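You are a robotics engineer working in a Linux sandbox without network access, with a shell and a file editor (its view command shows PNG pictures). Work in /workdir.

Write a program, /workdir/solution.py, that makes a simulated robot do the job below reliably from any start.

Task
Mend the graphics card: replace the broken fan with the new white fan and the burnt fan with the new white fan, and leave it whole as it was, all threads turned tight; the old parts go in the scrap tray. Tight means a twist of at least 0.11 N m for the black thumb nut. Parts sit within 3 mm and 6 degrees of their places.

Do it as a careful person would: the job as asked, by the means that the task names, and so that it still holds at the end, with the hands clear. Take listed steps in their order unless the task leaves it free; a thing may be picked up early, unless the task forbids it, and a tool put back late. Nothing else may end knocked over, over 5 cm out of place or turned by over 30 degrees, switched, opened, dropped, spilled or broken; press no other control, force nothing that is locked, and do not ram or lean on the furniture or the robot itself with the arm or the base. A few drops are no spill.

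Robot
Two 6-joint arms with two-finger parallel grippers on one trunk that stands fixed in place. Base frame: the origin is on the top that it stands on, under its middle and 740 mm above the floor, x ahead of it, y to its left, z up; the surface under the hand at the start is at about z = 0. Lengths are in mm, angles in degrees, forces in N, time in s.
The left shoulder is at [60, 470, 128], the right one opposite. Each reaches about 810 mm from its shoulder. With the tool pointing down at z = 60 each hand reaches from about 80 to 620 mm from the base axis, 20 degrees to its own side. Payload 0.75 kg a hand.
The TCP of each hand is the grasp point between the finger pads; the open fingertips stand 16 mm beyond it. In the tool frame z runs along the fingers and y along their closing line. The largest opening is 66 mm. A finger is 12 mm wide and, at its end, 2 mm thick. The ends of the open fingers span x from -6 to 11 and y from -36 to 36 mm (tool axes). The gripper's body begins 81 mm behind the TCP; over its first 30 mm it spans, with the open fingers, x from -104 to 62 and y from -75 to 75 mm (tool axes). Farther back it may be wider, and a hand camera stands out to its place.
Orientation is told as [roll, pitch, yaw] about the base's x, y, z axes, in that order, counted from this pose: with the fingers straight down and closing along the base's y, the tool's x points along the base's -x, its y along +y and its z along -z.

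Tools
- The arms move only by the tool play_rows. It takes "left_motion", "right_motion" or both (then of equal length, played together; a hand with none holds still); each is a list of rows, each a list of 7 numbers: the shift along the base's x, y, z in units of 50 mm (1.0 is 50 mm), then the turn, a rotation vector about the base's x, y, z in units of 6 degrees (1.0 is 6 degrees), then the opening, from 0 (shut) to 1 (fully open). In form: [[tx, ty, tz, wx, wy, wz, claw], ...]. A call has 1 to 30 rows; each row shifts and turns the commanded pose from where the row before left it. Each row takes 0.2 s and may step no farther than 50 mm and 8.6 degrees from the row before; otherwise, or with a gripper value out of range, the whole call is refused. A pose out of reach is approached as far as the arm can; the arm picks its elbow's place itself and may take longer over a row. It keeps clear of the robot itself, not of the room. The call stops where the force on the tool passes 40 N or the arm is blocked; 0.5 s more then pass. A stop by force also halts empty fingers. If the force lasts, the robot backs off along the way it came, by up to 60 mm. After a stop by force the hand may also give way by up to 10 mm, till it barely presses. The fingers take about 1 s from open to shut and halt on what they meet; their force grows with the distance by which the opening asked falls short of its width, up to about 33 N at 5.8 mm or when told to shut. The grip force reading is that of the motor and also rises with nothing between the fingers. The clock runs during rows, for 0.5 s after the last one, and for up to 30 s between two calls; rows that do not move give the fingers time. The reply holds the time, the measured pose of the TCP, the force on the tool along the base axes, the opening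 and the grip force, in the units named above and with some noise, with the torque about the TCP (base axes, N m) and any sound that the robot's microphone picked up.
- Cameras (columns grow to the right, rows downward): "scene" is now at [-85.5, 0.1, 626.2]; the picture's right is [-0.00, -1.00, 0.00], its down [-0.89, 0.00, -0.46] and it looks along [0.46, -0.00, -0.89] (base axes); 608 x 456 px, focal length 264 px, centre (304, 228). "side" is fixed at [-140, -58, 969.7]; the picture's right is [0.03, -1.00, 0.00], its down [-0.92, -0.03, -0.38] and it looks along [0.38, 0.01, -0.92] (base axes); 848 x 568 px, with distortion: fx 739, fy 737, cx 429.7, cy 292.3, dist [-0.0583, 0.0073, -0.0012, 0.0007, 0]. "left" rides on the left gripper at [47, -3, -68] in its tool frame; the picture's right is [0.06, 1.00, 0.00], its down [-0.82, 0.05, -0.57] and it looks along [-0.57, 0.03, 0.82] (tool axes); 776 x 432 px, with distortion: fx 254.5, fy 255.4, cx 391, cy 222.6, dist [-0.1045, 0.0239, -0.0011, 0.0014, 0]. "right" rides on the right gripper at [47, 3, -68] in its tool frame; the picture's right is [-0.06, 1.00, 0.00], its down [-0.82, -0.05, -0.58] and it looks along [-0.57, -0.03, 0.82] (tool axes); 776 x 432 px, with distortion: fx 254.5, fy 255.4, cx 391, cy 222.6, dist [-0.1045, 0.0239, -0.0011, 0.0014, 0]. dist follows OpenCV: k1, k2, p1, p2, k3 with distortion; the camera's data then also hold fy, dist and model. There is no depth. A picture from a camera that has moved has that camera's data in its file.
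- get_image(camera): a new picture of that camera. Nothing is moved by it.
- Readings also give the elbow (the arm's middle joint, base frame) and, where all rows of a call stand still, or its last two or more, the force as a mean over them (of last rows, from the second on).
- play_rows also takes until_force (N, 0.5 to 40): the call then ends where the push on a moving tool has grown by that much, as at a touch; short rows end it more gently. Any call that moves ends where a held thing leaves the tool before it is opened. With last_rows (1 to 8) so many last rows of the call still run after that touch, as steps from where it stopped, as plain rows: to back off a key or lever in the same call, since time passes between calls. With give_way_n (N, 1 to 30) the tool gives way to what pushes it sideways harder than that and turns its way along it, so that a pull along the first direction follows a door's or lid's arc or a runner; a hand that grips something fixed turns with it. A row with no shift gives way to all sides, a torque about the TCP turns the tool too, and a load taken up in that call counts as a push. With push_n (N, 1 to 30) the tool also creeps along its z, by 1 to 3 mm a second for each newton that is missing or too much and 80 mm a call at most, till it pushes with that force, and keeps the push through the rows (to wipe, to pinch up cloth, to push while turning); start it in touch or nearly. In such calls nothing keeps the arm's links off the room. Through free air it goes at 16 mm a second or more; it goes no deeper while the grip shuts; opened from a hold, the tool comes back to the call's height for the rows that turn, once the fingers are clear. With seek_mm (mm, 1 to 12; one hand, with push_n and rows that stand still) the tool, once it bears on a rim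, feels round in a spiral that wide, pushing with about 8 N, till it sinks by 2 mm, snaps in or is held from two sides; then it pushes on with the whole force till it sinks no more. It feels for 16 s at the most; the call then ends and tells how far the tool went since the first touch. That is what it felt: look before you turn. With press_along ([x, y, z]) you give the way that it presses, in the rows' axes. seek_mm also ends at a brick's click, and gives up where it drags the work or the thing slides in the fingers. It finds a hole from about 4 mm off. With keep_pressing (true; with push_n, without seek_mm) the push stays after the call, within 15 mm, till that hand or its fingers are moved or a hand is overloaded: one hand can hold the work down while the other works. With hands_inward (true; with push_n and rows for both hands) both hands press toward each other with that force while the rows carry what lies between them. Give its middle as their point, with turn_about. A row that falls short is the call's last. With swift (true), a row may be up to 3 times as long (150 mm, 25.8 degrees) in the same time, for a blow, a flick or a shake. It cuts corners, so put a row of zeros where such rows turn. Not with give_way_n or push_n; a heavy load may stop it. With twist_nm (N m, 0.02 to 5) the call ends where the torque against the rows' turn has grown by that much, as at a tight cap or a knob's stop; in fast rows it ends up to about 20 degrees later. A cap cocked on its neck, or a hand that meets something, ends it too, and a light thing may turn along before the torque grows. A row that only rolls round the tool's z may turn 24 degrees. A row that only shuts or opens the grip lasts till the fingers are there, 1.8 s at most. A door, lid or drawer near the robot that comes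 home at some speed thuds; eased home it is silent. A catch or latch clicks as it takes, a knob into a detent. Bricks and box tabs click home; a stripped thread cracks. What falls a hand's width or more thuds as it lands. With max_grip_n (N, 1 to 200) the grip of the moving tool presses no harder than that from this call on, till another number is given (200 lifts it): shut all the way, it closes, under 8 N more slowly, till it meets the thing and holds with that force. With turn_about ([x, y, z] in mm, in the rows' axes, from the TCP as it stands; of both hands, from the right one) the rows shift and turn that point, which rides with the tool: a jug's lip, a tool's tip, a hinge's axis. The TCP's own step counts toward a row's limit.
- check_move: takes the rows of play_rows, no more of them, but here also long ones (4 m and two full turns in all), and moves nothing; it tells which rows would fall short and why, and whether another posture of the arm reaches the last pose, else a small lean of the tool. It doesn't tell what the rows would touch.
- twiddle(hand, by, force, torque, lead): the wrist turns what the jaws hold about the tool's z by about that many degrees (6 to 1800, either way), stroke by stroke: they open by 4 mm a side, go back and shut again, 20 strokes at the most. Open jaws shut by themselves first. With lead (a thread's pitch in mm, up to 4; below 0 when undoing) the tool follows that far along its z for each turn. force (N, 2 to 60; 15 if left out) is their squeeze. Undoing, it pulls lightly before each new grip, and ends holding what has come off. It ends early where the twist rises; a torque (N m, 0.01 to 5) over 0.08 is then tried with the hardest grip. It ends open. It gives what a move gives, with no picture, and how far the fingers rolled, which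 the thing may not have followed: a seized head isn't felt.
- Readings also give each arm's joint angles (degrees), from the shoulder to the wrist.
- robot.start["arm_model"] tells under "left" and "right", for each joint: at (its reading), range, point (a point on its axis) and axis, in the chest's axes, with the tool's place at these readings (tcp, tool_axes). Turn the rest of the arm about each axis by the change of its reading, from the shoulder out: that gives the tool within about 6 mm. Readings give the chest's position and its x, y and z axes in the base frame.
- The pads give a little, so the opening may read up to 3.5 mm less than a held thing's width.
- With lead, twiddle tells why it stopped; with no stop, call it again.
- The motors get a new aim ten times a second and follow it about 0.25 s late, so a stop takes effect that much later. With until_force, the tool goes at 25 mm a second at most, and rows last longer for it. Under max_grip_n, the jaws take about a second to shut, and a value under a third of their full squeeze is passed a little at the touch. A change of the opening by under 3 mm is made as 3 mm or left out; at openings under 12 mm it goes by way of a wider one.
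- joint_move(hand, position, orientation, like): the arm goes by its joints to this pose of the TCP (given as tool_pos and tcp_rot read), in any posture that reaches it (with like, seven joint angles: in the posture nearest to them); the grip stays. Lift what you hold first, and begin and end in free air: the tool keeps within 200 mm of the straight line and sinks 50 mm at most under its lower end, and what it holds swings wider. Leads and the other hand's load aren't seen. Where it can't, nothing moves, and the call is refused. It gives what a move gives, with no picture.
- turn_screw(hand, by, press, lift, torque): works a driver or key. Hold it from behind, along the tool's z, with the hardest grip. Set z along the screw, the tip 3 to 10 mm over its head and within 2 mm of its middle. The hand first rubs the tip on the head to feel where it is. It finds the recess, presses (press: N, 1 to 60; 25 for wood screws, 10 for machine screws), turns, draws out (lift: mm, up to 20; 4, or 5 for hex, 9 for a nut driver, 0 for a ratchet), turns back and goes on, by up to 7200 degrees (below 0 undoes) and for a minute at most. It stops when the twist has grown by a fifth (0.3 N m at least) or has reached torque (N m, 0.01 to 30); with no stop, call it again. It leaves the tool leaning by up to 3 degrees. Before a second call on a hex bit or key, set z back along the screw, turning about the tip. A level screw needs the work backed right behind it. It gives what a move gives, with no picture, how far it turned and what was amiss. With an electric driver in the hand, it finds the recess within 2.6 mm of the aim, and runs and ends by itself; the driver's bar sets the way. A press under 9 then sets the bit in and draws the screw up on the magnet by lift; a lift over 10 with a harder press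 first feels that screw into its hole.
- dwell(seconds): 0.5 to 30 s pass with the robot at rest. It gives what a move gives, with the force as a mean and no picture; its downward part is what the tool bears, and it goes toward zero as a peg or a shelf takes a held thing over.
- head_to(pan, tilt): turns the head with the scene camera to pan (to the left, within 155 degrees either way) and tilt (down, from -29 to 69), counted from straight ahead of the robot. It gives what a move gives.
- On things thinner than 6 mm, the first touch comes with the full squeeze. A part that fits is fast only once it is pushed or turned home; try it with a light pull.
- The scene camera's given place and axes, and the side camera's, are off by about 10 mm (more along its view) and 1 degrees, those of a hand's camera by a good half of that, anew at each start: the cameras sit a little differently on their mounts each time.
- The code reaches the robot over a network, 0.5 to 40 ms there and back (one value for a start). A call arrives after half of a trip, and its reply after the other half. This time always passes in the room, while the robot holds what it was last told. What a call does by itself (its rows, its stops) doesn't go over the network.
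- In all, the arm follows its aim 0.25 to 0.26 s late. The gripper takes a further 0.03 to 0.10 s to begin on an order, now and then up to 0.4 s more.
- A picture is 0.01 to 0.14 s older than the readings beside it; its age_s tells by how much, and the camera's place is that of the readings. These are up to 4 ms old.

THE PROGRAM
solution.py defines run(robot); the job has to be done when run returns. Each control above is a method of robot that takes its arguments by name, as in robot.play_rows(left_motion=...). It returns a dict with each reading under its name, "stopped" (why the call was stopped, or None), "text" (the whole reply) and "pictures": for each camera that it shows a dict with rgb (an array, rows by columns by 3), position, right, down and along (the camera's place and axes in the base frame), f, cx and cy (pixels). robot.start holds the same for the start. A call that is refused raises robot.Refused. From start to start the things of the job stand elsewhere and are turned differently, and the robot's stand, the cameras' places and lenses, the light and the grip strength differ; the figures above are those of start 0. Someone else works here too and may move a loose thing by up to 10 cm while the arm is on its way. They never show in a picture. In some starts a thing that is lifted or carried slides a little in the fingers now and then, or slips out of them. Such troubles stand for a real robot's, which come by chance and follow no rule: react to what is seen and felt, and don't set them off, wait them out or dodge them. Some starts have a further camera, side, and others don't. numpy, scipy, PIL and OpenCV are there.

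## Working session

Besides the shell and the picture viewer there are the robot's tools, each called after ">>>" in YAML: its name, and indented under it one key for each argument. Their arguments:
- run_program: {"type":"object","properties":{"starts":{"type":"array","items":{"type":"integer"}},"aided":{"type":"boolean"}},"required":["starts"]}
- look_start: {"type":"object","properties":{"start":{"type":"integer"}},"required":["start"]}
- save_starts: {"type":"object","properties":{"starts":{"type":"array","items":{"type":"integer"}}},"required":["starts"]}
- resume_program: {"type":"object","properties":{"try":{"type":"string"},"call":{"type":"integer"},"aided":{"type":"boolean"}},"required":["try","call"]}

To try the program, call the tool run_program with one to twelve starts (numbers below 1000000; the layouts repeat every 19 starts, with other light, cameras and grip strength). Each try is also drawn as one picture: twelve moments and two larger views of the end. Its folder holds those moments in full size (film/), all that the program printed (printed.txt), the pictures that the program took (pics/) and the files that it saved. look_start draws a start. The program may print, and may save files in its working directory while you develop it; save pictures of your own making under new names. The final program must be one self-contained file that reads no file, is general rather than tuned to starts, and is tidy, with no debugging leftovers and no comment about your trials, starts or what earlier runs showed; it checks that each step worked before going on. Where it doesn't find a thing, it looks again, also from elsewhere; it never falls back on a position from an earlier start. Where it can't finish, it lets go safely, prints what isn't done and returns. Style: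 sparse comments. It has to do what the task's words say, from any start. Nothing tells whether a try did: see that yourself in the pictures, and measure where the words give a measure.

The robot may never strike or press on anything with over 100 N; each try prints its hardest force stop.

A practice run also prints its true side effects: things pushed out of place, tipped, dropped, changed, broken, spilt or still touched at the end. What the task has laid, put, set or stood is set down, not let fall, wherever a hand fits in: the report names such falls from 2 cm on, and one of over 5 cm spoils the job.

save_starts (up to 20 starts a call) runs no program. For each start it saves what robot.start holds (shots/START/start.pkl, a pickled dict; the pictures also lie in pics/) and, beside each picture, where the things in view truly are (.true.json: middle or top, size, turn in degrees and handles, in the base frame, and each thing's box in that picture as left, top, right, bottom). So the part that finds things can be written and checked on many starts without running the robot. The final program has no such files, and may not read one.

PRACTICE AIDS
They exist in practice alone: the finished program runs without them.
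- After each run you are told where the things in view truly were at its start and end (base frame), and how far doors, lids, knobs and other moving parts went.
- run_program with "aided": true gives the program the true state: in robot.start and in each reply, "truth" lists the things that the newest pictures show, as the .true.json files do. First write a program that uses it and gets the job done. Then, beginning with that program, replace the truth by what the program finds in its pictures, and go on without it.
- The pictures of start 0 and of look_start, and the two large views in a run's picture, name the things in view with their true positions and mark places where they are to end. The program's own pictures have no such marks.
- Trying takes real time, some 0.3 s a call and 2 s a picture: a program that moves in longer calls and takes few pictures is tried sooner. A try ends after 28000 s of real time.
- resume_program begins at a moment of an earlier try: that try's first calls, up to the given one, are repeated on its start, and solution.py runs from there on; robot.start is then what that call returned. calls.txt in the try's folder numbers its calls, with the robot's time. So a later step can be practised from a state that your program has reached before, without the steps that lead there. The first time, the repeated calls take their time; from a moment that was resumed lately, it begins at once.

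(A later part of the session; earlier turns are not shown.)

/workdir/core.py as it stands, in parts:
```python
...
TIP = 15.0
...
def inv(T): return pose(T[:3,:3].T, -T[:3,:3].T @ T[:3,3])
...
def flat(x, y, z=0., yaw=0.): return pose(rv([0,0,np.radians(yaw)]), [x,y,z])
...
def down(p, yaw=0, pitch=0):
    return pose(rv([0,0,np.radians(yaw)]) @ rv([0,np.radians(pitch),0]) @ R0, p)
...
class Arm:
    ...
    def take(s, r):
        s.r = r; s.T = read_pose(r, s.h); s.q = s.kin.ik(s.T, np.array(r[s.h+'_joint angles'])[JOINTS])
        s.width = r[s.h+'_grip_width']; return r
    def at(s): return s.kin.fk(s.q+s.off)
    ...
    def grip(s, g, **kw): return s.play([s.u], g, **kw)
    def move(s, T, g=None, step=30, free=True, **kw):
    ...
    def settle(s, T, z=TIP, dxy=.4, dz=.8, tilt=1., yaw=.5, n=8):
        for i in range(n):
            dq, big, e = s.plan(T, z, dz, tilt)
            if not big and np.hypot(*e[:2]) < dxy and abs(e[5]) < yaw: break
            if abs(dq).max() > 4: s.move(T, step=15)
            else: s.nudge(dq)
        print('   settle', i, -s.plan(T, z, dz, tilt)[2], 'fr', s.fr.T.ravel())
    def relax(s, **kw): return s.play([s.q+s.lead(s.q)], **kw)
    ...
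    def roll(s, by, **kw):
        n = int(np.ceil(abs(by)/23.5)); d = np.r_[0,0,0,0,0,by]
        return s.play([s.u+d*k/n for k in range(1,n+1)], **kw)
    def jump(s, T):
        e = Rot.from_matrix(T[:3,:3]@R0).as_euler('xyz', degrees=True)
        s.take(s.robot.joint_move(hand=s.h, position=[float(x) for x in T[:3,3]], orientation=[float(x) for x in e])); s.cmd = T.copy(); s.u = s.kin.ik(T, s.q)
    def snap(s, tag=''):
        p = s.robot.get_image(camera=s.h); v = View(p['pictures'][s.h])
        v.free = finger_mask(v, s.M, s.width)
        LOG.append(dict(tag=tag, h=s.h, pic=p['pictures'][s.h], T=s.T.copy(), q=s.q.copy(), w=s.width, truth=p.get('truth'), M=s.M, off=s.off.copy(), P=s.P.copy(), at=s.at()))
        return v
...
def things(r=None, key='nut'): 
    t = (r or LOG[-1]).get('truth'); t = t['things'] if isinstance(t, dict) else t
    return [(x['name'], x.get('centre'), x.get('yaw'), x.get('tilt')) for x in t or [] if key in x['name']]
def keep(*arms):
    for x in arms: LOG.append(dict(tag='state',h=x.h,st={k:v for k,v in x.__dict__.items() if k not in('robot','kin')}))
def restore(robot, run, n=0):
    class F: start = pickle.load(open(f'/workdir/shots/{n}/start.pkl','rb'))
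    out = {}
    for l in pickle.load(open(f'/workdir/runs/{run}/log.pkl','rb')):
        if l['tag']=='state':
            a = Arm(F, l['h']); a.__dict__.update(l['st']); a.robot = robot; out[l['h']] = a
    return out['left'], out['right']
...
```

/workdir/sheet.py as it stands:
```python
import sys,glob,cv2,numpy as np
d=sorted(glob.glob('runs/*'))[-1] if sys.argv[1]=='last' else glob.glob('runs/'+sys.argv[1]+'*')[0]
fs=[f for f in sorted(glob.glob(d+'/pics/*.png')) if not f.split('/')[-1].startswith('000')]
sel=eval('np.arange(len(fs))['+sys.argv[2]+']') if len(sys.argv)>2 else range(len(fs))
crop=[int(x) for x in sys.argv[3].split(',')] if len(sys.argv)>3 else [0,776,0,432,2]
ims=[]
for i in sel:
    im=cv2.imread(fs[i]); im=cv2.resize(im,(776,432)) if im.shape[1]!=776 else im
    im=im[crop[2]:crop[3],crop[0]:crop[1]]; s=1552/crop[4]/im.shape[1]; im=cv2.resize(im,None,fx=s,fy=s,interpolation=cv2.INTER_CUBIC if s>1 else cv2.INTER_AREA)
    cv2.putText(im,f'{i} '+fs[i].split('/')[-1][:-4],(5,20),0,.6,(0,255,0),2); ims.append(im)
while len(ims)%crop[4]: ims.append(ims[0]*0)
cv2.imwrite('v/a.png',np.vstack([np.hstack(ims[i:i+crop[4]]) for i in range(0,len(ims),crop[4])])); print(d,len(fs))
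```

>>> resume_program:
  try: "010_start0"
  call: 71
  aided: true

```text
start 0: the program ran to its end; ended at 222 s after 88 calls; force stops 0; side effects: vga nut0 is still touched; picture: runs/015_start0/film.png
truly, at the start (base frame, mm): clamped graphics card middle [241.0, -37.0, 36.0], turned -85.0 degrees; white fan middle [219.0, 310.0, 10.0], turned -85.0 degrees; white fan middle [241.0, -37.0, 54.0], turned -85.0 degrees; white fan middle [239.0, 243.0, 10.0], turned -173.0 degrees; red shroud middle [241.0, -37.0, 59.0], turned -85.0 degrees; black thumb nut middle [232.0, 62.0, 72.0], turned -85.0 degrees; black thumb nut middle [250.0, -135.0, 72.0], turned -85.0 degrees; broken fan middle [236.0, 21.0, 54.0], turned -85.0 degrees; burnt fan middle [246.0, -95.0, 54.0], turned -85.0 degrees; vga scrap top [248.0, -337.0, 4.0], turned -79.0 degrees; graphics card leaflet middle [475.0, -76.0, 133.0], turned -89.0 degrees; scrap tray middle [248.0, -337.0, 14.0], turned -79.0 degrees; spares tray middle [223.0, 268.0, 6.0], turned -85.0 degrees
truly, at the end (base frame, mm): clamped graphics card middle [242.0, -37.0, 36.0], turned -85.0 degrees; white fan middle [219.0, 310.0, 10.0], turned -85.0 degrees; white fan middle [242.0, -37.0, 54.0], turned -85.0 degrees; white fan middle [239.0, 243.0, 10.0], turned -173.0 degrees; red shroud middle [242.0, -37.0, 59.0], turned -85.0 degrees; black thumb nut middle [233.0, 61.0, 72.0], turned 122.0 degrees; black thumb nut middle [250.0, -136.0, 72.0], turned -85.0 degrees; broken fan middle [236.0, 20.0, 54.0], turned -85.0 degrees; burnt fan middle [247.0, -95.0, 54.0], turned -85.0 degrees; vga scrap top [248.0, -337.0, 4.0], turned -79.0 degrees; spares tray middle [223.0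, 268.0, 6.0], turned -85.0 degrees; graphics card leaflet middle [475.0, -76.0, 133.0], turned -89.0 degrees; scrap tray middle [248.0, -337.0, 14.0], turned -79.0 degrees
0], -133.0, 0), ('black thumb nut', [250.0, -135.0, 72.0], -85.0, 0)] 0
  roll 5 3 -0.41 [-0.08, -0.02, 0.1] [-0.4, 0.2, 0.4] [ 0.24  0.03 78.16] [('black thumb nut', [232.0, 62.0, 73.0], 152.0, 0), ('black thumb nut', [250.0, -135.0, 72.0], -85.0, 0)] 0
   settle 1 [-0.26  0.19  0.3   0.61  0.26  0.4 ] fr [ 0.02 -0.29  0.13 -0.09 -0.15  0.02  0.33  0.7   0.42  0.06  0.06  0.33]
  roll 6 0 -0.78 [-0.06, 0.01, 0.09] [0.4, -1.2, -0.5] [ 0.14  0.18 78.36] [('black thumb nut', [232.0, 62.0, 73.0], 77.0, 0), ('black thumb nut', [250.0, -135.0, 72.0], -85.0, 0)] 0
  roll 6 1 -0.71 [0.05, -0.05, 0.11] [0.8, -4.0, 0.8] [ 0.45 -0.05 78.36] [('black thumb nut', [232.0, 62.0, 73.0], 1.0, 0), ('black thumb nut', [250.0, -135.0, 72.0], -85.0, 0)] 0
  roll 6 2 -0.79 [-0.14, -0.14, 0.06] [-1.2, -1.6, -0.3] [ 0.32 -0.48 78.27] [('black thumb nut', [232.0, 62.0, 73.0], -74.0, 0), ('black thumb nut', [250.0, -135.0, 72.0], -85.0, 0)] 0
  roll 6 3 -0.71 [-0.11, 0.01, 0.1] [-0.3, 0.9, -0.3] [-0.11 -0.45 78.06] [('black thumb nut', [232.0, 62.0, 72.0], -149.0, 0), ('black thumb nut', [250.0, -135.0, 72.0], -85.0, 0)] 0
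   settle 0 [-0.04 -0.01  0.19  0.6   0.14 -0.  ] fr [ 0.02 -0.29  0.13 -0.09 -0.15  0.02  0.33  0.7   0.42  0.06  0.06  0.33]
  roll 7 0 -1.32 [0.05, 0.01, 0.36] [0.1, -1.2, -0.4] [ 0.24 -0.14 78.17] [('black thumb nut', [232.0, 62.0, 72.0], 138.0, 0), ('black thumb nut', [250.0, -135.0, 72.0], -85.0, 0)] 0
  roll 7 1 -0.69 [-0.04, -0.03, 0.25] [-2.6, 6.4, 4.0] [-3.58 -1.19 78.12] [('black thumb nut', [232.0, 62.0, 72.0], 123.0, 0), ('black thumb nut', [250.0, -135.0, 72.0], -85.0, 0)] 0
STOPPED stopped in row 4 (left hand): the held thing left the tool; the commanded pose is now the measured one
  roll 7 2 0.00 [-0.05, 0.0, -0.03] [-1.2, 1.5, -0.5] [-9.02  6.18 77.16] [('black thumb nut', [232.0, 61.0, 72.0], 123.0, 0), ('black thumb nut', [250.0, -136.0, 72.0], -85.0, 0)] 0
  roll 7 3 -0.05 [-0.05, -0.07, 0.06] [-3.0, 5.6, -1.2] [-9.56  3.64 78.76] [('black thumb nut', [232.0, 61.0, 72.0], 123.0, 0), ('black thumb nut', [250.0, -136.0, 72.0], -85.0, 0)] 0
   settle 5 [-0.18 -0.03  0.24  0.18  0.93  0.03] fr [ 0.32 -0.98  2.91 -1.1  -3.38  0.38  0.34  0.71  0.45  0.06  0.06  0.34]
  roll 8 0 -2.05 [-0.24, 0.61, 0.16] [-12.2, 2.4, 1.1] [ 1.71 -6.73 78.93] [('black thumb nut', [232.0, 61.0, 72.0], 122.0, 0), ('black thumb nut', [250.0, -136.0, 72.0], -85.0, 0)] 0
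   221.8 None [227.7, 65.4, 94.8] [2.1, -0.5, 9.1] [-12.2, 2.4, 1.1] [-0.24, 0.61, 0.16] 14.0 20.6
```

```bash
cd /workdir && sed "s/('black thumb nut', \[250.0, -135.0, 72.0\], -85.0, 0)//; s/black thumb nut/n/g" runs/015_start0/printed.txt | cut -c1-190; python3 sheet.py last
```

```text
[ -98.98   -0.96  124.04   28.24 -177.55    0.01] [67.04 18.23 85.23 -0.81 77.79  0.67] [('n', [231.0, 63.0, 107.0], -1.0, 0), ]
   settle 1 [-0.45  0.04 -0.58  0.1   0.21 -0.25] fr [ 0.1  -0.29  0.13 -0.02 -0.    0.1   0.33  0.7   0.42  0.06  0.06  0.32]
hover [-0.08 -0.44 86.42] [('n', [231.0, 62.0, 84.0], 147.0, 1), ]
sink 4.020382205934439 [ 0.59 -0.42 82.4 ] [('n', [231.0, 61.0, 80.0], 147.0, 1), ]
   111.9 None [233.8, 67.3, 98.2] [0.2, -1.4, 81.8] [0.2, 1.9, 2.5] [-0.03, -0.04, 0.02] 15.7 33.2 
sink 3.1402992767035016 [-0.12 -0.21 79.26] [('n', [232.0, 62.0, 77.0], 148.0, 0), ]
   113.3 None [234.0, 67.9, 95.1] [0.5, -1.8, 81.9] [-1.5, 3.0, 7.4] [0.12, 0.04, 0.04] 15.7 33.2 
sink 0.00020958970429774126 [-0.11 -0.11 79.26] [('n', [232.0, 62.0, 77.0], 148.0, 0), ]
   114.6 None [234.1, 67.9, 95.1] [0.5, -1.8, 81.9] [-1.7, 7.3, 8.2] [-0.08, -0.04, -0.02] 15.7 33.3 
  roll 0 0 -0.67 [-0.07, -0.14, 0.07] [-2.1, 6.8, 8.0] [ 0.22  0.08 79.06] [('n', [232.0, 62.0, 77.0], 74.0, 0), ] 0
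  roll 0 1 -0.76 [0.11, 0.01, 0.1] [-1.4, 1.9, 9.0] [ 0.42 -0.05 78.76] [('n', [232.0, 62.0, 77.0], -1.0, 0), ] 0
  roll 0 2 -0.92 [-0.12, -0.11, 0.07] [-1.7, 3.0, 8.5] [ 0.58 -0.39 78.55] [('n', [232.0, 62.0, 77.0], -75.0, 0), ] 0
  roll 0 3 -0.91 [-0.14, -0.07, 0.08] [-2.9, 5.9, 6.5] [ 0.14 -0.35 78.34] [('n', [232.0, 62.0, 76.0], -150.0, 0), ] 0
   settle 5 [ 0.36 -0.23  0.69  0.89  0.11 -0.01] fr [ 0.03 -0.29  0.13 -0.1   0.01  0.05  0.33  0.7   0.42  0.06  0.06  0.33]
  roll 1 0 -1.00 [-0.11, -0.06, 0.09] [0.0, 2.0, 0.1] [ 0.37  0.23 78.93] [('n', [232.0, 62.0, 76.0], 135.0, 0), ] 0
  roll 1 1 -0.77 [0.04, -0.03, 0.11] [0.9, -3.3, -0.5] [ 0.65 -0.02 78.73] [('n', [232.0, 62.0, 76.0], 60.0, 0), ] 0
  roll 1 2 -0.66 [-0.2, -0.2, 0.05] [-0.6, 1.0, -0.5] [ 0.62 -0.43 78.73] [('n', [232.0, 62.0, 76.0], -16.0, 0), ] 0
  roll 1 3 -1.15 [-0.08, -0.01, 0.06] [-1.2, 1.2, -0.7] [ 0.18 -0.39 78.62] [('n', [232.0, 62.0, 76.0], -91.0, 0), ] 0
   settle 0 [-0.15  0.09  0.2   0.99  0.09 -0.  ] fr [ 0.03 -0.29  0.13 -0.1   0.01  0.05  0.33  0.7   0.42  0.06  0.06  0.33]
  roll 2 0 -1.13 [-0.06, -0.04, 0.16] [0.0, 1.3, -0.3] [ 0.01  0.81 78.93] [('n', [232.0, 62.0, 76.0], -164.0, 0), ] 0
  roll 2 1 -0.61 [-0.11, -0.12, 0.1] [-1.1, 1.1, 0.6] [ 1.21  0.17 78.64] [('n', [232.0, 62.0, 75.0], 121.0, 0), ] 0
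  roll 2 2 -0.33 [-0.1, -0.13, 0.09] [-0.3, 0.1, -0.4] [ 0.69 -0.63 78.63] [('n', [232.0, 62.0, 75.0], 46.0, 0), ] 0
  roll 2 3 -0.79 [-0.13, 0.05, 0.05] [-0.1, 1.0, 0.9] [-0.37 -0.63 78.52] [('n', [232.0, 62.0, 75.0], -27.0, 0), ] 0
   settle 0 [-0.35  0.42  0.3   1.09  0.07 -0.  ] fr [ 0.03 -0.29  0.13 -0.1   0.01  0.05  0.33  0.7   0.42  0.06  0.06  0.33]
  roll 3 0 -0.92 [-0.15, 0.05, 0.1] [1.5, -2.1, 0.2] [ 0.25  0.18 78.83] [('n', [232.0, 62.0, 75.0], -103.0, 0), ] 0
  roll 3 1 -0.76 [0.03, -0.09, 0.08] [-0.1, -0.6, -0.1] [ 0.54 -0.05 78.73] [('n', [232.0, 62.0, 75.0], -178.0, 0), ] 0
  roll 3 2 -0.37 [0.01, -0.09, 0.13] [0.8, -3.4, 1.3] [ 0.38 -0.48 78.62] [('n', [232.0, 62.0, 75.0], 106.0, 0), ] 0
  roll 3 3 -0.25 [0.02, -0.08, 0.08] [0.3, -1.3, -0.3] [-0.04 -0.54 78.62] [('n', [232.0, 62.0, 74.0], 31.0, 0), ] 0
   settle 0 [-0.01 -0.44  0.21  0.86 -0.09 -0.  ] fr [ 0.03 -0.29  0.13 -0.1   0.01  0.05  0.33  0.7   0.42  0.06  0.06  0.33]
  roll 4 0 -0.45 [-0.08, 0.03, 0.07] [2.7, -4.9, 1.0] [ 0.23 -0.02 78.83] [('n', [232.0, 62.0, 74.0], -44.0, 0), ] 0
  roll 4 1 -0.37 [0.04, -0.11, 0.11] [0.5, -1.2, 0.3] [ 0.34 -0.13 78.73] [('n', [232.0, 62.0, 74.0], -119.0, 0), ] 0
  roll 4 2 -0.85 [-0.13, -0.06, 0.06] [0.0, -2.4, 0.6] [ 0.29 -0.44 78.62] [('n', [232.0, 62.0, 74.0], 166.0, 0), ] 0
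  roll 4 3 -0.53 [0.04, -0.03, 0.08] [0.3, 0.4, 0.7] [-0.03 -0.31 78.62] [('n', [232.0, 62.0, 74.0], 90.0, 0), ] 0
   settle 4 [ 0.34 -0.41 -0.06  0.61  0.24  0.01] fr [ 0.02 -0.29  0.13 -0.07 -0.12  0.02  0.33  0.7   0.42  0.06  0.06  0.33]
  roll 5 0 -1.04 [-0.23, 0.01, 0.07] [-0.3, -1.3, 1.0] [ 0.16 -0.18 78.45] [('n', [232.0, 62.0, 74.0], 17.0, 0), ] 0
  roll 5 1 -1.15 [0.01, 0.11, 0.09] [-0.2, -2.6, 1.6] [ 0.18 -0.08 78.35] [('n', [232.0, 62.0, 73.0], -58.0, 0), ] 0
  roll 5 2 -0.63 [0.18, 0.11, 0.11] [0.2, -4.7, 4.6] [ 0.11 -0.08 78.25] [('n', [232.0, 62.0, 73.0], -133.0, 0), ] 0
  roll 5 3 -0.41 [-0.08, -0.02, 0.1] [-0.4, 0.2, 0.4] [ 0.24  0.03 78.16] [('n', [232.0, 62.0, 73.0], 152.0, 0), ] 0
   settle 1 [-0.26  0.19  0.3   0.61  0.26  0.4 ] fr [ 0.02 -0.29  0.13 -0.09 -0.15  0.02  0.33  0.7   0.42  0.06  0.06  0.33]
  roll 6 0 -0.78 [-0.06, 0.01, 0.09] [0.4, -1.2, -0.5] [ 0.14  0.18 78.36] [('n', [232.0, 62.0, 73.0], 77.0, 0), ] 0
  roll 6 1 -0.71 [0.05, -0.05, 0.11] [0.8, -4.0, 0.8] [ 0.45 -0.05 78.36] [('n', [232.0, 62.0, 73.0], 1.0, 0), ] 0
  roll 6 2 -0.79 [-0.14, -0.14, 0.06] [-1.2, -1.6, -0.3] [ 0.32 -0.48 78.27] [('n', [232.0, 62.0, 73.0], -74.0, 0), ] 0
  roll 6 3 -0.71 [-0.11, 0.01, 0.1] [-0.3, 0.9, -0.3] [-0.11 -0.45 78.06] [('n', [232.0, 62.0, 72.0], -149.0, 0), ] 0
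   settle 0 [-0.04 -0.01  0.19  0.6   0.14 -0.  ] fr [ 0.02 -0.29  0.13 -0.09 -0.15  0.02  0.33  0.7   0.42  0.06  0.06  0.33]
  roll 7 0 -1.32 [0.05, 0.01, 0.36] [0.1, -1.2, -0.4] [ 0.24 -0.14 78.17] [('n', [232.0, 62.0, 72.0], 138.0, 0), ] 0
  roll 7 1 -0.69 [-0.04, -0.03, 0.25] [-2.6, 6.4, 4.0] [-3.58 -1.19 78.12] [('n', [232.0, 62.0, 72.0], 123.0, 0), ] 0
STOPPED stopped in row 4 (left hand): the held thing left the tool; the commanded pose is now the measured one
  roll 7 2 0.00 [-0.05, 0.0, -0.03] [-1.2, 1.5, -0.5] [-9.02  6.18 77.16] [('n', [232.0, 61.0, 72.0], 123.0, 0), ('n', [250.0, -136.0, 72.0], -85.0, 0)] 0
  roll 7 3 -0.05 [-0.05, -0.07, 0.06] [-3.0, 5.6, -1.2] [-9.56  3.64 78.76] [('n', [232.0, 61.0, 72.0], 123.0, 0), ('n', [250.0, -136.0, 72.0], -85.0, 0)] 0
   settle 5 [-0.18 -0.03  0.24  0.18  0.93  0.03] fr [ 0.32 -0.98  2.91 -1.1  -3.38  0.38  0.34  0.71  0.45  0.06  0.06  0.34]
  roll 8 0 -2.05 [-0.24, 0.61, 0.16] [-12.2, 2.4, 1.1] [ 1.71 -6.73 78.93] [('n', [232.0, 61.0, 72.0], 122.0, 0), ('n', [250.0, -136.0, 72.0], -85.0, 0)] 0
   221.8 None [227.7, 65.4, 94.8] [2.1, -0.5, 9.1] [-12.2, 2.4, 1.1] [-0.24, 0.61, 0.16] 14.0 20.6 
runs/015_start0 2
```

View /workdir/v/a.png

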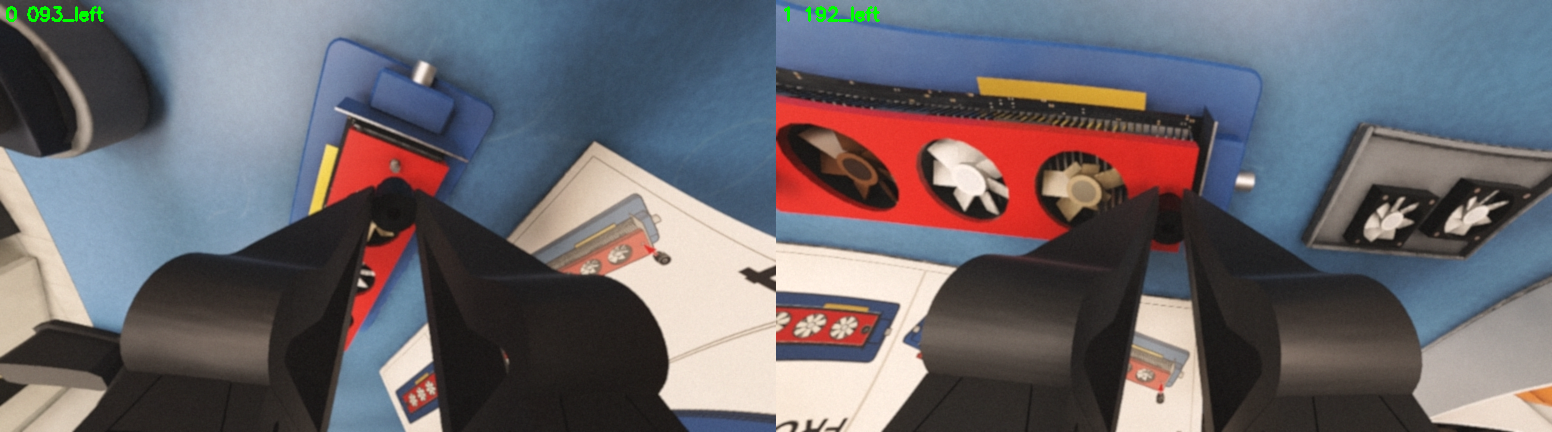

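```bash
cd /workdir && tail -32 runs/015_start0/calls.txt | cut -c1-200
cat > exp.py <<'EOF'
def main(robot):
    C=flat(241,-37,0,-85); Ci=inv(C)
    a,b=restore(robot,'010_start0'); a.fr[3:5,1]=.06; a.frP[3:5,1,1]=1e-6; a.frP[3:5,0,1]=0; a.frP[3:5,1,0]=0
    a.take(robot.start); a.off=np.array([.19,.36,-.41,.78,-.94,-.4]); a.g=.45; a.grip
    a.cmd=a.T.copy(); a.u=a.q.copy()
    robot.play_rows(left_motion=[[0,0,0,0,0,0,.45]]); a.take(robot.play_rows(left_motion=[[0,0,.6,0,0,0,.45]])); a.jump(a.T)
    def goal(z):
        T=Ci@a.at(); return C@down([-99,0,z],np.degrees(np.arctan2(-T[0,1],T[1,1])))
    rel=lambda: (Ci@a.at()@flat(0,0,TIP))[:3,3]-[-99,0,0]
    a.roll(150-a.u[5]); a.settle(goal(100)); a.move(goal(76+TIP),step=8); a.settle(goal(76+TIP),dxy=.5); a.grip(0)
    def show(tag): print(tag,'%.1f %.2f'%(a.q[5],a.u[5]-a.q[5]),a.r['left_moment'],a.r['left_ft_force'],rel(),things(a.r)[0][1:], a.r['text'].count('crack'),a.width)
    def regrip():
        a.relax(); a.grip(.45); a.roll(150-a.u[5]); a.settle(goal(76+TIP),dxy=.6,dz=1); a.grip(0)
    for rep,tw in enumerate((.1,.05,.15)):
        for k in range(4):
            a.roll(-280,twist_nm=tw); show('fast')
            if a.r['stopped']: break
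            regrip()
        if a.q[5]<-100: regrip()
        a.relax()
        for i in range(14):
            a.roll(-5); show('step')
            if a.r['left_moment'][2]>.33: break
        a.relax(); show('relaxed')
        if rep<2:
            regrip(); a.roll(-1); 
            a.relax(); a.grip(.45); a.roll(-100-a.u[5]); a.settle(goal(76+TIP),dxy=.6,dz=1); a.grip(0)
            for i in range(14): a.roll(6); show('back')
            a.roll(120); regrip()
    a.snap('end'); keep(a,b)
EOF
cat core.py exp.py > solution.py
```

```text
128 181.3 s play_rows
129 182.6 s play_rows
130 184.0 s play_rows
131 185.3 s play_rows
132 186.1 s play_rows
133 187.0 s play_rows
134 190.1 s play_rows
135 191.1 s play_rows
136 192.2 s play_rows
137 193.6 s play_rows
138 194.9 s play_rows
139 196.2 s play_rows
140 197.6 s play_rows
141 198.3 s play_rows
142 199.3 s play_rows
143 202.4 s play_rows
144 203.4 s play_rows
145 204.7 s play_rows
146 206.2 s play_rows
147 208.2 s play_rows
148 209.6 s play_rows
149 210.3 s play_rows
150 211.4 s play_rows
151 214.6 s play_rows
152 215.5 s play_rows
153 216.5 s play_rows
154 217.4 s play_rows
155 218.3 s play_rows
156 219.3 s play_rows
157 220.4 s play_rows
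158 221.8 s play_rows
159 221.8 s get_image
```

>>> resume_program:
  try: "015_start0"
  call: 133
  aided: true

```text
start 0: the program ran to its end; ended at 340 s after 148 calls; force stops 0; side effects: vga nut0 is still touched; picture: runs/016_start0/film.png
truly, at the start (base frame, mm): clamped graphics card middle [241.0, -37.0, 36.0], turned -85.0 degrees; white fan middle [219.0, 310.0, 10.0], turned -85.0 degrees; white fan middle [241.0, -37.0, 54.0], turned -85.0 degrees; white fan middle [239.0, 243.0, 10.0], turned -173.0 degrees; red shroud middle [241.0, -37.0, 59.0], turned -85.0 degrees; black thumb nut middle [232.0, 62.0, 72.0], turned -85.0 degrees; black thumb nut middle [250.0, -135.0, 72.0], turned -85.0 degrees; broken fan middle [236.0, 21.0, 54.0], turned -85.0 degrees; burnt fan middle [246.0, -95.0, 54.0], turned -85.0 degrees; vga scrap top [248.0, -337.0, 4.0], turned -79.0 degrees; graphics card leaflet middle [475.0, -76.0, 133.0], turned -89.0 degrees; scrap tray middle [248.0, -337.0, 14.0], turned -79.0 degrees; spares tray middle [223.0, 268.0, 6.0], turned -85.0 degrees
truly, at the end (base frame, mm): clamped graphics card middle [241.0, -37.0, 36.0], turned -85.0 degrees; white fan middle [219.0, 310.0, 10.0], turned -85.0 degrees; white fan middle [241.0, -37.0, 54.0], turned -85.0 degrees; white fan middle [239.0, 243.0, 10.0], turned -173.0 degrees; red shroud middle [241.0, -37.0, 59.0], turned -85.0 degrees; black thumb nut middle [231.0, 61.0, 72.0], turned 126.0 degrees; black thumb nut middle [250.0, -136.0, 72.0], turned -84.0 degrees; broken fan middle [235.0, 21.0, 54.0], turned -85.0 degrees; burnt fan middle [246.0, -95.0, 54.0], turned -85.0 degrees; vga scrap top [248.0, -337.0, 4.0], turned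 -79.0 degrees; spares tray middle [223.0, 268.0, 6.0], turned -85.0 degrees; graphics card leaflet middle [475.0, -76.0, 133.0], turned -89.0 degrees; scrap tray middle [248.0, -337.0, 14.0], turned -79.0 degrees
.9, 4.8, 0.5] [-6.76  6.56 78.64] ([231.0, 61.0, 72.0], 132.0, 0) 0 0.0
   settle 7 [-0.94  0.17  0.63  0.9   0.08  0.08] fr [-0.93 -2.04  4.77 -0.35 -5.27 -1.27  0.49  0.72  0.52  0.06  0.06  0.51]
   settle 7 [ 0.26  0.15 -1.71 -1.05  0.11  0.06] fr [-0.93 -0.66  2.85 -1.99 -1.36 -0.15  0.49  0.74  0.68  0.06  0.06  0.53]
back -94.9 1.27 [-0.03, -0.02, -0.26] [-0.8, 1.3, -0.5] [ 0.31  0.32 74.8 ] ([231.0, 61.0, 72.0], 132.0, 0) 0 15.7
back -88.8 1.17 [0.28, 0.1, -0.33] [2.0, -4.9, 2.3] [ 0.36  0.87 74.7 ] ([231.0, 61.0, 72.0], 132.0, 0) 0 15.7
back -82.4 0.78 [0.25, 0.2, -0.29] [1.7, -4.7, 1.7] [ 0.13  0.81 74.69] ([231.0, 61.0, 72.0], 138.0, 0) 0 15.8
back -76.5 0.84 [0.27, 0.22, -0.24] [2.5, -4.6, 1.4] [-0.04  0.75 74.7 ] ([231.0, 61.0, 72.0], 144.0, 0) 0 15.8
back -70.0 0.42 [-0.1, 0.01, -0.22] [0.4, -1.3, 1.0] [-0.17  0.66 74.7 ] ([231.0, 61.0, 72.0], 150.0, 0) 0 15.8
back -64.1 0.49 [0.31, 0.22, -0.16] [1.6, -3.3, 2.8] [-0.31  0.71 74.62] ([231.0, 61.0, 72.0], 156.0, 0) 0 15.8
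back -57.5 -0.09 [0.06, 0.29, -0.1] [0.2, -3.6, 2.1] [-0.45  0.58 74.61] ([231.0, 61.0, 72.0], 162.0, 0) 0 15.8
back -51.5 -0.11 [0.23, 0.32, -0.09] [1.7, -2.9, 2.9] [-0.49  0.55 74.53] ([231.0, 61.0, 72.0], 169.0, 0) 0 15.7
back -45.5 -0.09 [-0.04, -0.05, -0.07] [0.0, -0.5, 0.4] [-0.6   0.37 74.53] ([231.0, 61.0, 72.0], 175.0, 0) 0 15.7
back -39.0 -0.60 [0.02, 0.33, -0.06] [1.1, -3.1, 2.2] [-0.85  0.35 74.52] ([231.0, 61.0, 72.0], -179.0, 0) 0 15.7
back -32.7 -0.91 [0.09, 0.37, -0.08] [1.3, -2.9, 1.8] [-0.89  0.29 74.5 ] ([231.0, 61.0, 72.0], -173.0, 0) 0 15.7
back -26.3 -1.27 [0.0, 0.39, -0.09] [0.5, -0.8, 1.8] [-0.93  0.14 74.49] ([231.0, 61.0, 72.0], -167.0, 0) 0 15.7
back -20.4 -1.18 [-0.04, 0.38, -0.08] [-1.0, -0.8, -0.2] [-0.97 -0.02 74.58] ([231.0, 61.0, 72.0], -161.0, 0) 0 15.7
back -14.1 -1.50 [0.1, 0.32, -0.06] [-0.1, -1.2, 0.2] [-0.91 -0.22 74.58] ([231.0, 61.0, 72.0], -155.0, 0) 0 15.7
   settle 7 [ 0.72  0.21  1.41  1.05 -0.2   0.54] fr [-1.14 -1.72  4.28  0.04 -4.87 -1.32  0.5   0.8   0.79  0.06  0.07  0.6 ]
STOPPED stopped in row 10 (left hand): the torque grew by the amount asked; the commanded pose is now the measured one
fast -53.2 0.00 [-0.01, 0.08, -0.32] [0.2, 0.2, 2.8] [ 0.85 -0.56 76.7 ] ([231.0, 61.0, 72.0], 127.0, 0) 0 15.8
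step -57.4 -2.18 [-0.05, 0.16, 0.44] [-0.8, -2.7, 0.5] [ 0.79 -0.46 76.65] ([231.0, 61.0, 72.0], 127.0, 0) 0 15.8
relaxed -57.8 -0.90 [0.31, 0.24, -0.02] [-0.1, -5.0, 1.9] [ 0.58 -0.44 76.75] ([231.0, 61.0, 72.0], 126.0, 0) 0 15.9
```

```bash
cd /workdir && cut -c1-170 runs/016_start0/printed.txt
```

```text
   settle 7 [ 0.43 -0.07  0.01  0.06 -0.08 -0.11] fr [ 0.09 -0.29  0.19  0.03 -0.05 -0.04  0.33  0.7   0.42  0.06  0.06  0.33]
   settle 1 [-0.4  -0.05 -0.3   0.09  0.11  0.  ] fr [ 0.09 -0.29  0.2  -0.02 -0.1  -0.04  0.33  0.7   0.42  0.06  0.06  0.33]
fast -130.3 -0.81 [-0.1, 0.15, 0.07] [1.5, -2.8, 1.9] [ 0.05 -0.21 75.1 ] ([232.0, 62.0, 72.0], -129.0, 0) 0 15.6
   settle 0 [-0.4   0.03 -0.59 -0.01  0.13  0.  ] fr [ 0.09 -0.29  0.2  -0.02 -0.1  -0.04  0.33  0.7   0.42  0.06  0.06  0.33]
STOPPED stopped in row 5 (left hand): the torque grew by the amount asked; the commanded pose is now the measured one
fast 50.5 0.00 [0.1, 0.07, -0.24] [0.8, -1.4, 3.1] [ 0.33  0.29 75.21] ([232.0, 62.0, 72.0], 140.0, 0) 0 15.7
step 47.1 -1.64 [0.06, -0.03, 0.34] [0.3, -3.0, -6.8] [ 0.32  0.06 75.32] ([232.0, 62.0, 72.0], 139.0, 0) 0 15.7
relaxed 47.3 -0.29 [0.08, -0.01, -0.2] [0.7, -1.5, -7.2] [ 0.34  0.05 75.32] ([232.0, 62.0, 72.0], 139.0, 0) 0 15.6
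   settle 6 [-0.05 -0.37  0.33  0.74 -0.33 -0.07] fr [-0.54 -0.25  1.7   1.29 -1.98 -1.78  0.33  0.7   0.44  0.06  0.06  0.37]
   settle 7 [-0.72  0.15  0.57  0.46  1.05  0.03] fr [-0.05 -0.72  2.79 -0.37 -3.39 -1.07  0.42  0.72  0.45  0.06  0.06  0.47]
back -92.6 -0.39 [-0.05, -0.02, 0.11] [0.1, -3.1, 2.1] [ 0.15 -0.32 76.78] ([232.0, 62.0, 72.0], 139.0, 0) 0 15.8
back -87.5 0.47 [0.14, -0.02, -0.25] [1.7, -1.8, 0.9] [ 0.1  -0.03 76.79] ([232.0, 62.0, 72.0], 139.0, 0) 0 15.7
back -81.7 0.71 [0.08, -0.02, -0.27] [0.5, 0.3, -0.1] [ 0.2  -0.16 76.79] ([232.0, 62.0, 72.0], 144.0, 0) 0 15.6
back -75.6 0.57 [0.03, -0.05, -0.19] [-0.3, 1.2, 0.1] [ 0.21 -0.17 76.8 ] ([232.0, 62.0, 72.0], 150.0, 0) 0 15.6
back -69.5 0.46 [-0.02, -0.11, -0.16] [-0.8, 1.3, -0.1] [ 0.2  -0.17 76.79] ([232.0, 62.0, 72.0], 156.0, 0) 0 15.6
back -63.9 0.86 [0.22, -0.05, -0.16] [2.2, -3.9, 3.0] [ 0.24 -0.08 76.84] ([232.0, 62.0, 72.0], 162.0, 0) 0 15.6
back -57.4 0.39 [0.05, 0.14, -0.08] [0.1, -1.1, 1.8] [ 0.24 -0.16 76.84] ([232.0, 62.0, 72.0], 168.0, 0) 0 15.6
back -51.5 0.43 [0.04, 0.12, -0.09] [-0.4, -1.1, 1.4] [ 0.14 -0.16 76.84] ([232.0, 62.0, 72.0], 174.0, 0) 0 15.6
back -45.8 0.78 [0.01, -0.17, -0.14] [-0.3, 2.1, 0.0] [ 0.22 -0.14 76.87] ([232.0, 62.0, 72.0], 180.0, 0) 0 15.6
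back -39.7 0.66 [0.02, -0.04, -0.05] [0.3, 0.2, 0.0] [ 0.23 -0.13 76.87] ([232.0, 62.0, 72.0], -174.0, 0) 0 15.6
back -33.6 0.54 [0.09, -0.08, -0.13] [1.0, -0.3, -1.1] [ 0.19 -0.18 76.89] ([232.0, 62.0, 72.0], -168.0, 0) 0 15.6
back -27.7 0.66 [0.13, -0.2, -0.09] [-0.4, -0.4, -0.5] [ 0.19 -0.19 76.89] ([232.0, 62.0, 72.0], -162.0, 0) 0 15.6
back -21.5 0.48 [0.26, 0.12, -0.16] [1.6, -2.3, 2.9] [ 0.14 -0.16 76.91] ([232.0, 62.0, 72.0], -156.0, 0) 0 15.6
back -15.7 0.67 [0.16, -0.15, -0.13] [0.5, -0.5, -0.2] [ 0.19 -0.13 76.92] ([232.0, 62.0, 72.0], -150.0, 0) 0 15.6
   settle 7 [-0.46 -0.92 -0.35 -0.59 -0.49 -0.04] fr [-0.47 -0.63  2.55  1.33 -2.22 -1.68  0.47  0.72  0.48  0.06  0.06  0.52]
STOPPED stopped in row 11 (left hand): the torque grew by the amount asked; the commanded pose is now the measured one
fast -53.0 0.00 [-0.02, -0.11, -0.14] [1.4, 5.4, 4.8] [-7.66  8.74 74.83] ([231.0, 61.0, 72.0], 132.0, 0) 0 0.0
step -58.7 -0.97 [0.15, -0.05, 0.03] [2.8, 3.3, -2.5] [-7.23  8.93 74.83] ([231.0, 61.0, 72.0], 132.0, 0) 0 0.0
step -63.6 -1.06 [0.16, -0.09, 0.06] [1.9, 2.8, -1.2] [-6.86  9.08 74.95] ([231.0, 61.0, 72.0], 132.0, 0) 0 0.0
step -68.8 -0.80 [0.11, -0.06, 0.1] [2.4, 2.6, -2.1] [-6.68  9.44 75.07] ([231.0, 61.0, 72.0], 132.0, 0) 0 0.0
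step -74.3 -0.36 [0.13, -0.08, 0.08] [2.3, 4.0, -1.8] [-6.36  9.39 75.98] ([231.0, 61.0, 72.0], 132.0, 0) 0 0.0
step -79.2 -0.45 [0.12, -0.13, 0.08] [1.7, 4.4, -4.2] [-6.15  9.47 75.98] ([231.0, 61.0, 72.0], 132.0, 0) 0 0.0
step -83.9 -0.73 [0.08, -0.14, 0.09] [1.1, 4.2, -3.8] [-5.92  9.55 76.09] ([231.0, 61.0, 72.0], 132.0, 0) 0 0.0
step -89.3 -0.35 [0.1, -0.11, 0.05] [2.4, 3.0, -2.1] [-5.6   9.9  75.98] ([231.0, 61.0, 72.0], 132.0, 0) 0 0.0
step -94.4 -0.29 [0.11, -0.09, 0.09] [1.7, 3.5, -0.5] [-6.43  9.17 76.87] ([231.0, 61.0, 72.0], 132.0, 0) 0 0.0
step -99.2 -0.41 [-0.06, -0.05, 0.08] [2.5, 5.8, -0.1] [-6.11  9.35 76.97] ([231.0, 61.0, 72.0], 132.0, 0) 0 0.0
step -104.3 -0.38 [-0.03, -0.21, 0.06] [1.0, 7.0, -1.6] [-6.15  9.31 77.86] ([231.0, 61.0, 72.0], 132.0, 0) 0 0.0
step -109.5 -0.19 [0.13, -0.08, 0.02] [2.3, 3.1, 0.3] [-6.3   8.87 78.06] ([231.0, 61.0, 72.0], 132.0, 0) 0 0.0
step -114.1 -0.57 [0.03, -0.1, 0.06] [-2.0, 7.0, -0.7] [-7.2   7.64 77.53] ([231.0, 61.0, 72.0], 132.0, 0) 0 0.0
step -119.9 0.24 [0.02, -0.13, 0.02] [-0.2, 6.6, 0.6] [-7.37  7.12 77.63] ([231.0, 61.0, 72.0], 132.0, 0) 0 0.0
step -124.6 -0.07 [0.04, -0.09, 0.07] [-1.2, 8.1, -0.7] [-7.11  6.5  77.71] ([231.0, 61.0, 72.0], 132.0, 0) 0 0.0
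relaxed -126.0 -0.21 [0.06, -0.18, 0.05] [1.9, 4.8, 0.5] [-6.76  6.56 78.64] ([231.0, 61.0, 72.0], 132.0, 0) 0 0.0
   settle 7 [-0.94  0.17  0.63  0.9   0.08  0.08] fr [-0.93 -2.04  4.77 -0.35 -5.27 -1.27  0.49  0.72  0.52  0.06  0.06  0.51]
   settle 7 [ 0.26  0.15 -1.71 -1.05  0.11  0.06] fr [-0.93 -0.66  2.85 -1.99 -1.36 -0.15  0.49  0.74  0.68  0.06  0.06  0.53]
back -94.9 1.27 [-0.03, -0.02, -0.26] [-0.8, 1.3, -0.5] [ 0.31  0.32 74.8 ] ([231.0, 61.0, 72.0], 132.0, 0) 0 15.7
back -88.8 1.17 [0.28, 0.1, -0.33] [2.0, -4.9, 2.3] [ 0.36  0.87 74.7 ] ([231.0, 61.0, 72.0], 132.0, 0) 0 15.7
back -82.4 0.78 [0.25, 0.2, -0.29] [1.7, -4.7, 1.7] [ 0.13  0.81 74.69] ([231.0, 61.0, 72.0], 138.0, 0) 0 15.8
back -76.5 0.84 [0.27, 0.22, -0.24] [2.5, -4.6, 1.4] [-0.04  0.75 74.7 ] ([231.0, 61.0, 72.0], 144.0, 0) 0 15.8
back -70.0 0.42 [-0.1, 0.01, -0.22] [0.4, -1.3, 1.0] [-0.17  0.66 74.7 ] ([231.0, 61.0, 72.0], 150.0, 0) 0 15.8
back -64.1 0.49 [0.31, 0.22, -0.16] [1.6, -3.3, 2.8] [-0.31  0.71 74.62] ([231.0, 61.0, 72.0], 156.0, 0) 0 15.8
back -57.5 -0.09 [0.06, 0.29, -0.1] [0.2, -3.6, 2.1] [-0.45  0.58 74.61] ([231.0, 61.0, 72.0], 162.0, 0) 0 15.8
back -51.5 -0.11 [0.23, 0.32, -0.09] [1.7, -2.9, 2.9] [-0.49  0.55 74.53] ([231.0, 61.0, 72.0], 169.0, 0) 0 15.7
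back -45.5 -0.09 [-0.04, -0.05, -0.07] [0.0, -0.5, 0.4] [-0.6   0.37 74.53] ([231.0, 61.0, 72.0], 175.0, 0) 0 15.7
back -39.0 -0.60 [0.02, 0.33, -0.06] [1.1, -3.1, 2.2] [-0.85  0.35 74.52] ([231.0, 61.0, 72.0], -179.0, 0) 0 15.7
back -32.7 -0.91 [0.09, 0.37, -0.08] [1.3, -2.9, 1.8] [-0.89  0.29 74.5 ] ([231.0, 61.0, 72.0], -173.0, 0) 0 15.7
back -26.3 -1.27 [0.0, 0.39, -0.09] [0.5, -0.8, 1.8] [-0.93  0.14 74.49] ([231.0, 61.0, 72.0], -167.0, 0) 0 15.7
back -20.4 -1.18 [-0.04, 0.38, -0.08] [-1.0, -0.8, -0.2] [-0.97 -0.02 74.58] ([231.0, 61.0, 72.0], -161.0, 0) 0 15.7
back -14.1 -1.50 [0.1, 0.32, -0.06] [-0.1, -1.2, 0.2] [-0.91 -0.22 74.58] ([231.0, 61.0, 72.0], -155.0, 0) 0 15.7
   settle 7 [ 0.72  0.21  1.41  1.05 -0.2   0.54] fr [-1.14 -1.72  4.28  0.04 -4.87 -1.32  0.5   0.8   0.79  0.06  0.07  0.6 ]
STOPPED stopped in row 10 (left hand): the torque grew by the amount asked; the commanded pose is now the measured one
fast -53.2 0.00 [-0.01, 0.08, -0.32] [0.2, 0.2, 2.8] [ 0.85 -0.56 76.7 ] ([231.0, 61.0, 72.0], 127.0, 0) 0 15.8
step -57.4 -2.18 [-0.05, 0.16, 0.44] [-0.8, -2.7, 0.5] [ 0.79 -0.46 76.65] ([231.0, 61.0, 72.0], 127.0, 0) 0 15.8
relaxed -57.8 -0.90 [0.31, 0.24, -0.02] [-0.1, -5.0, 1.9] [ 0.58 -0.44 76.75] ([231.0, 61.0, 72.0], 126.0, 0) 0 15.9
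```

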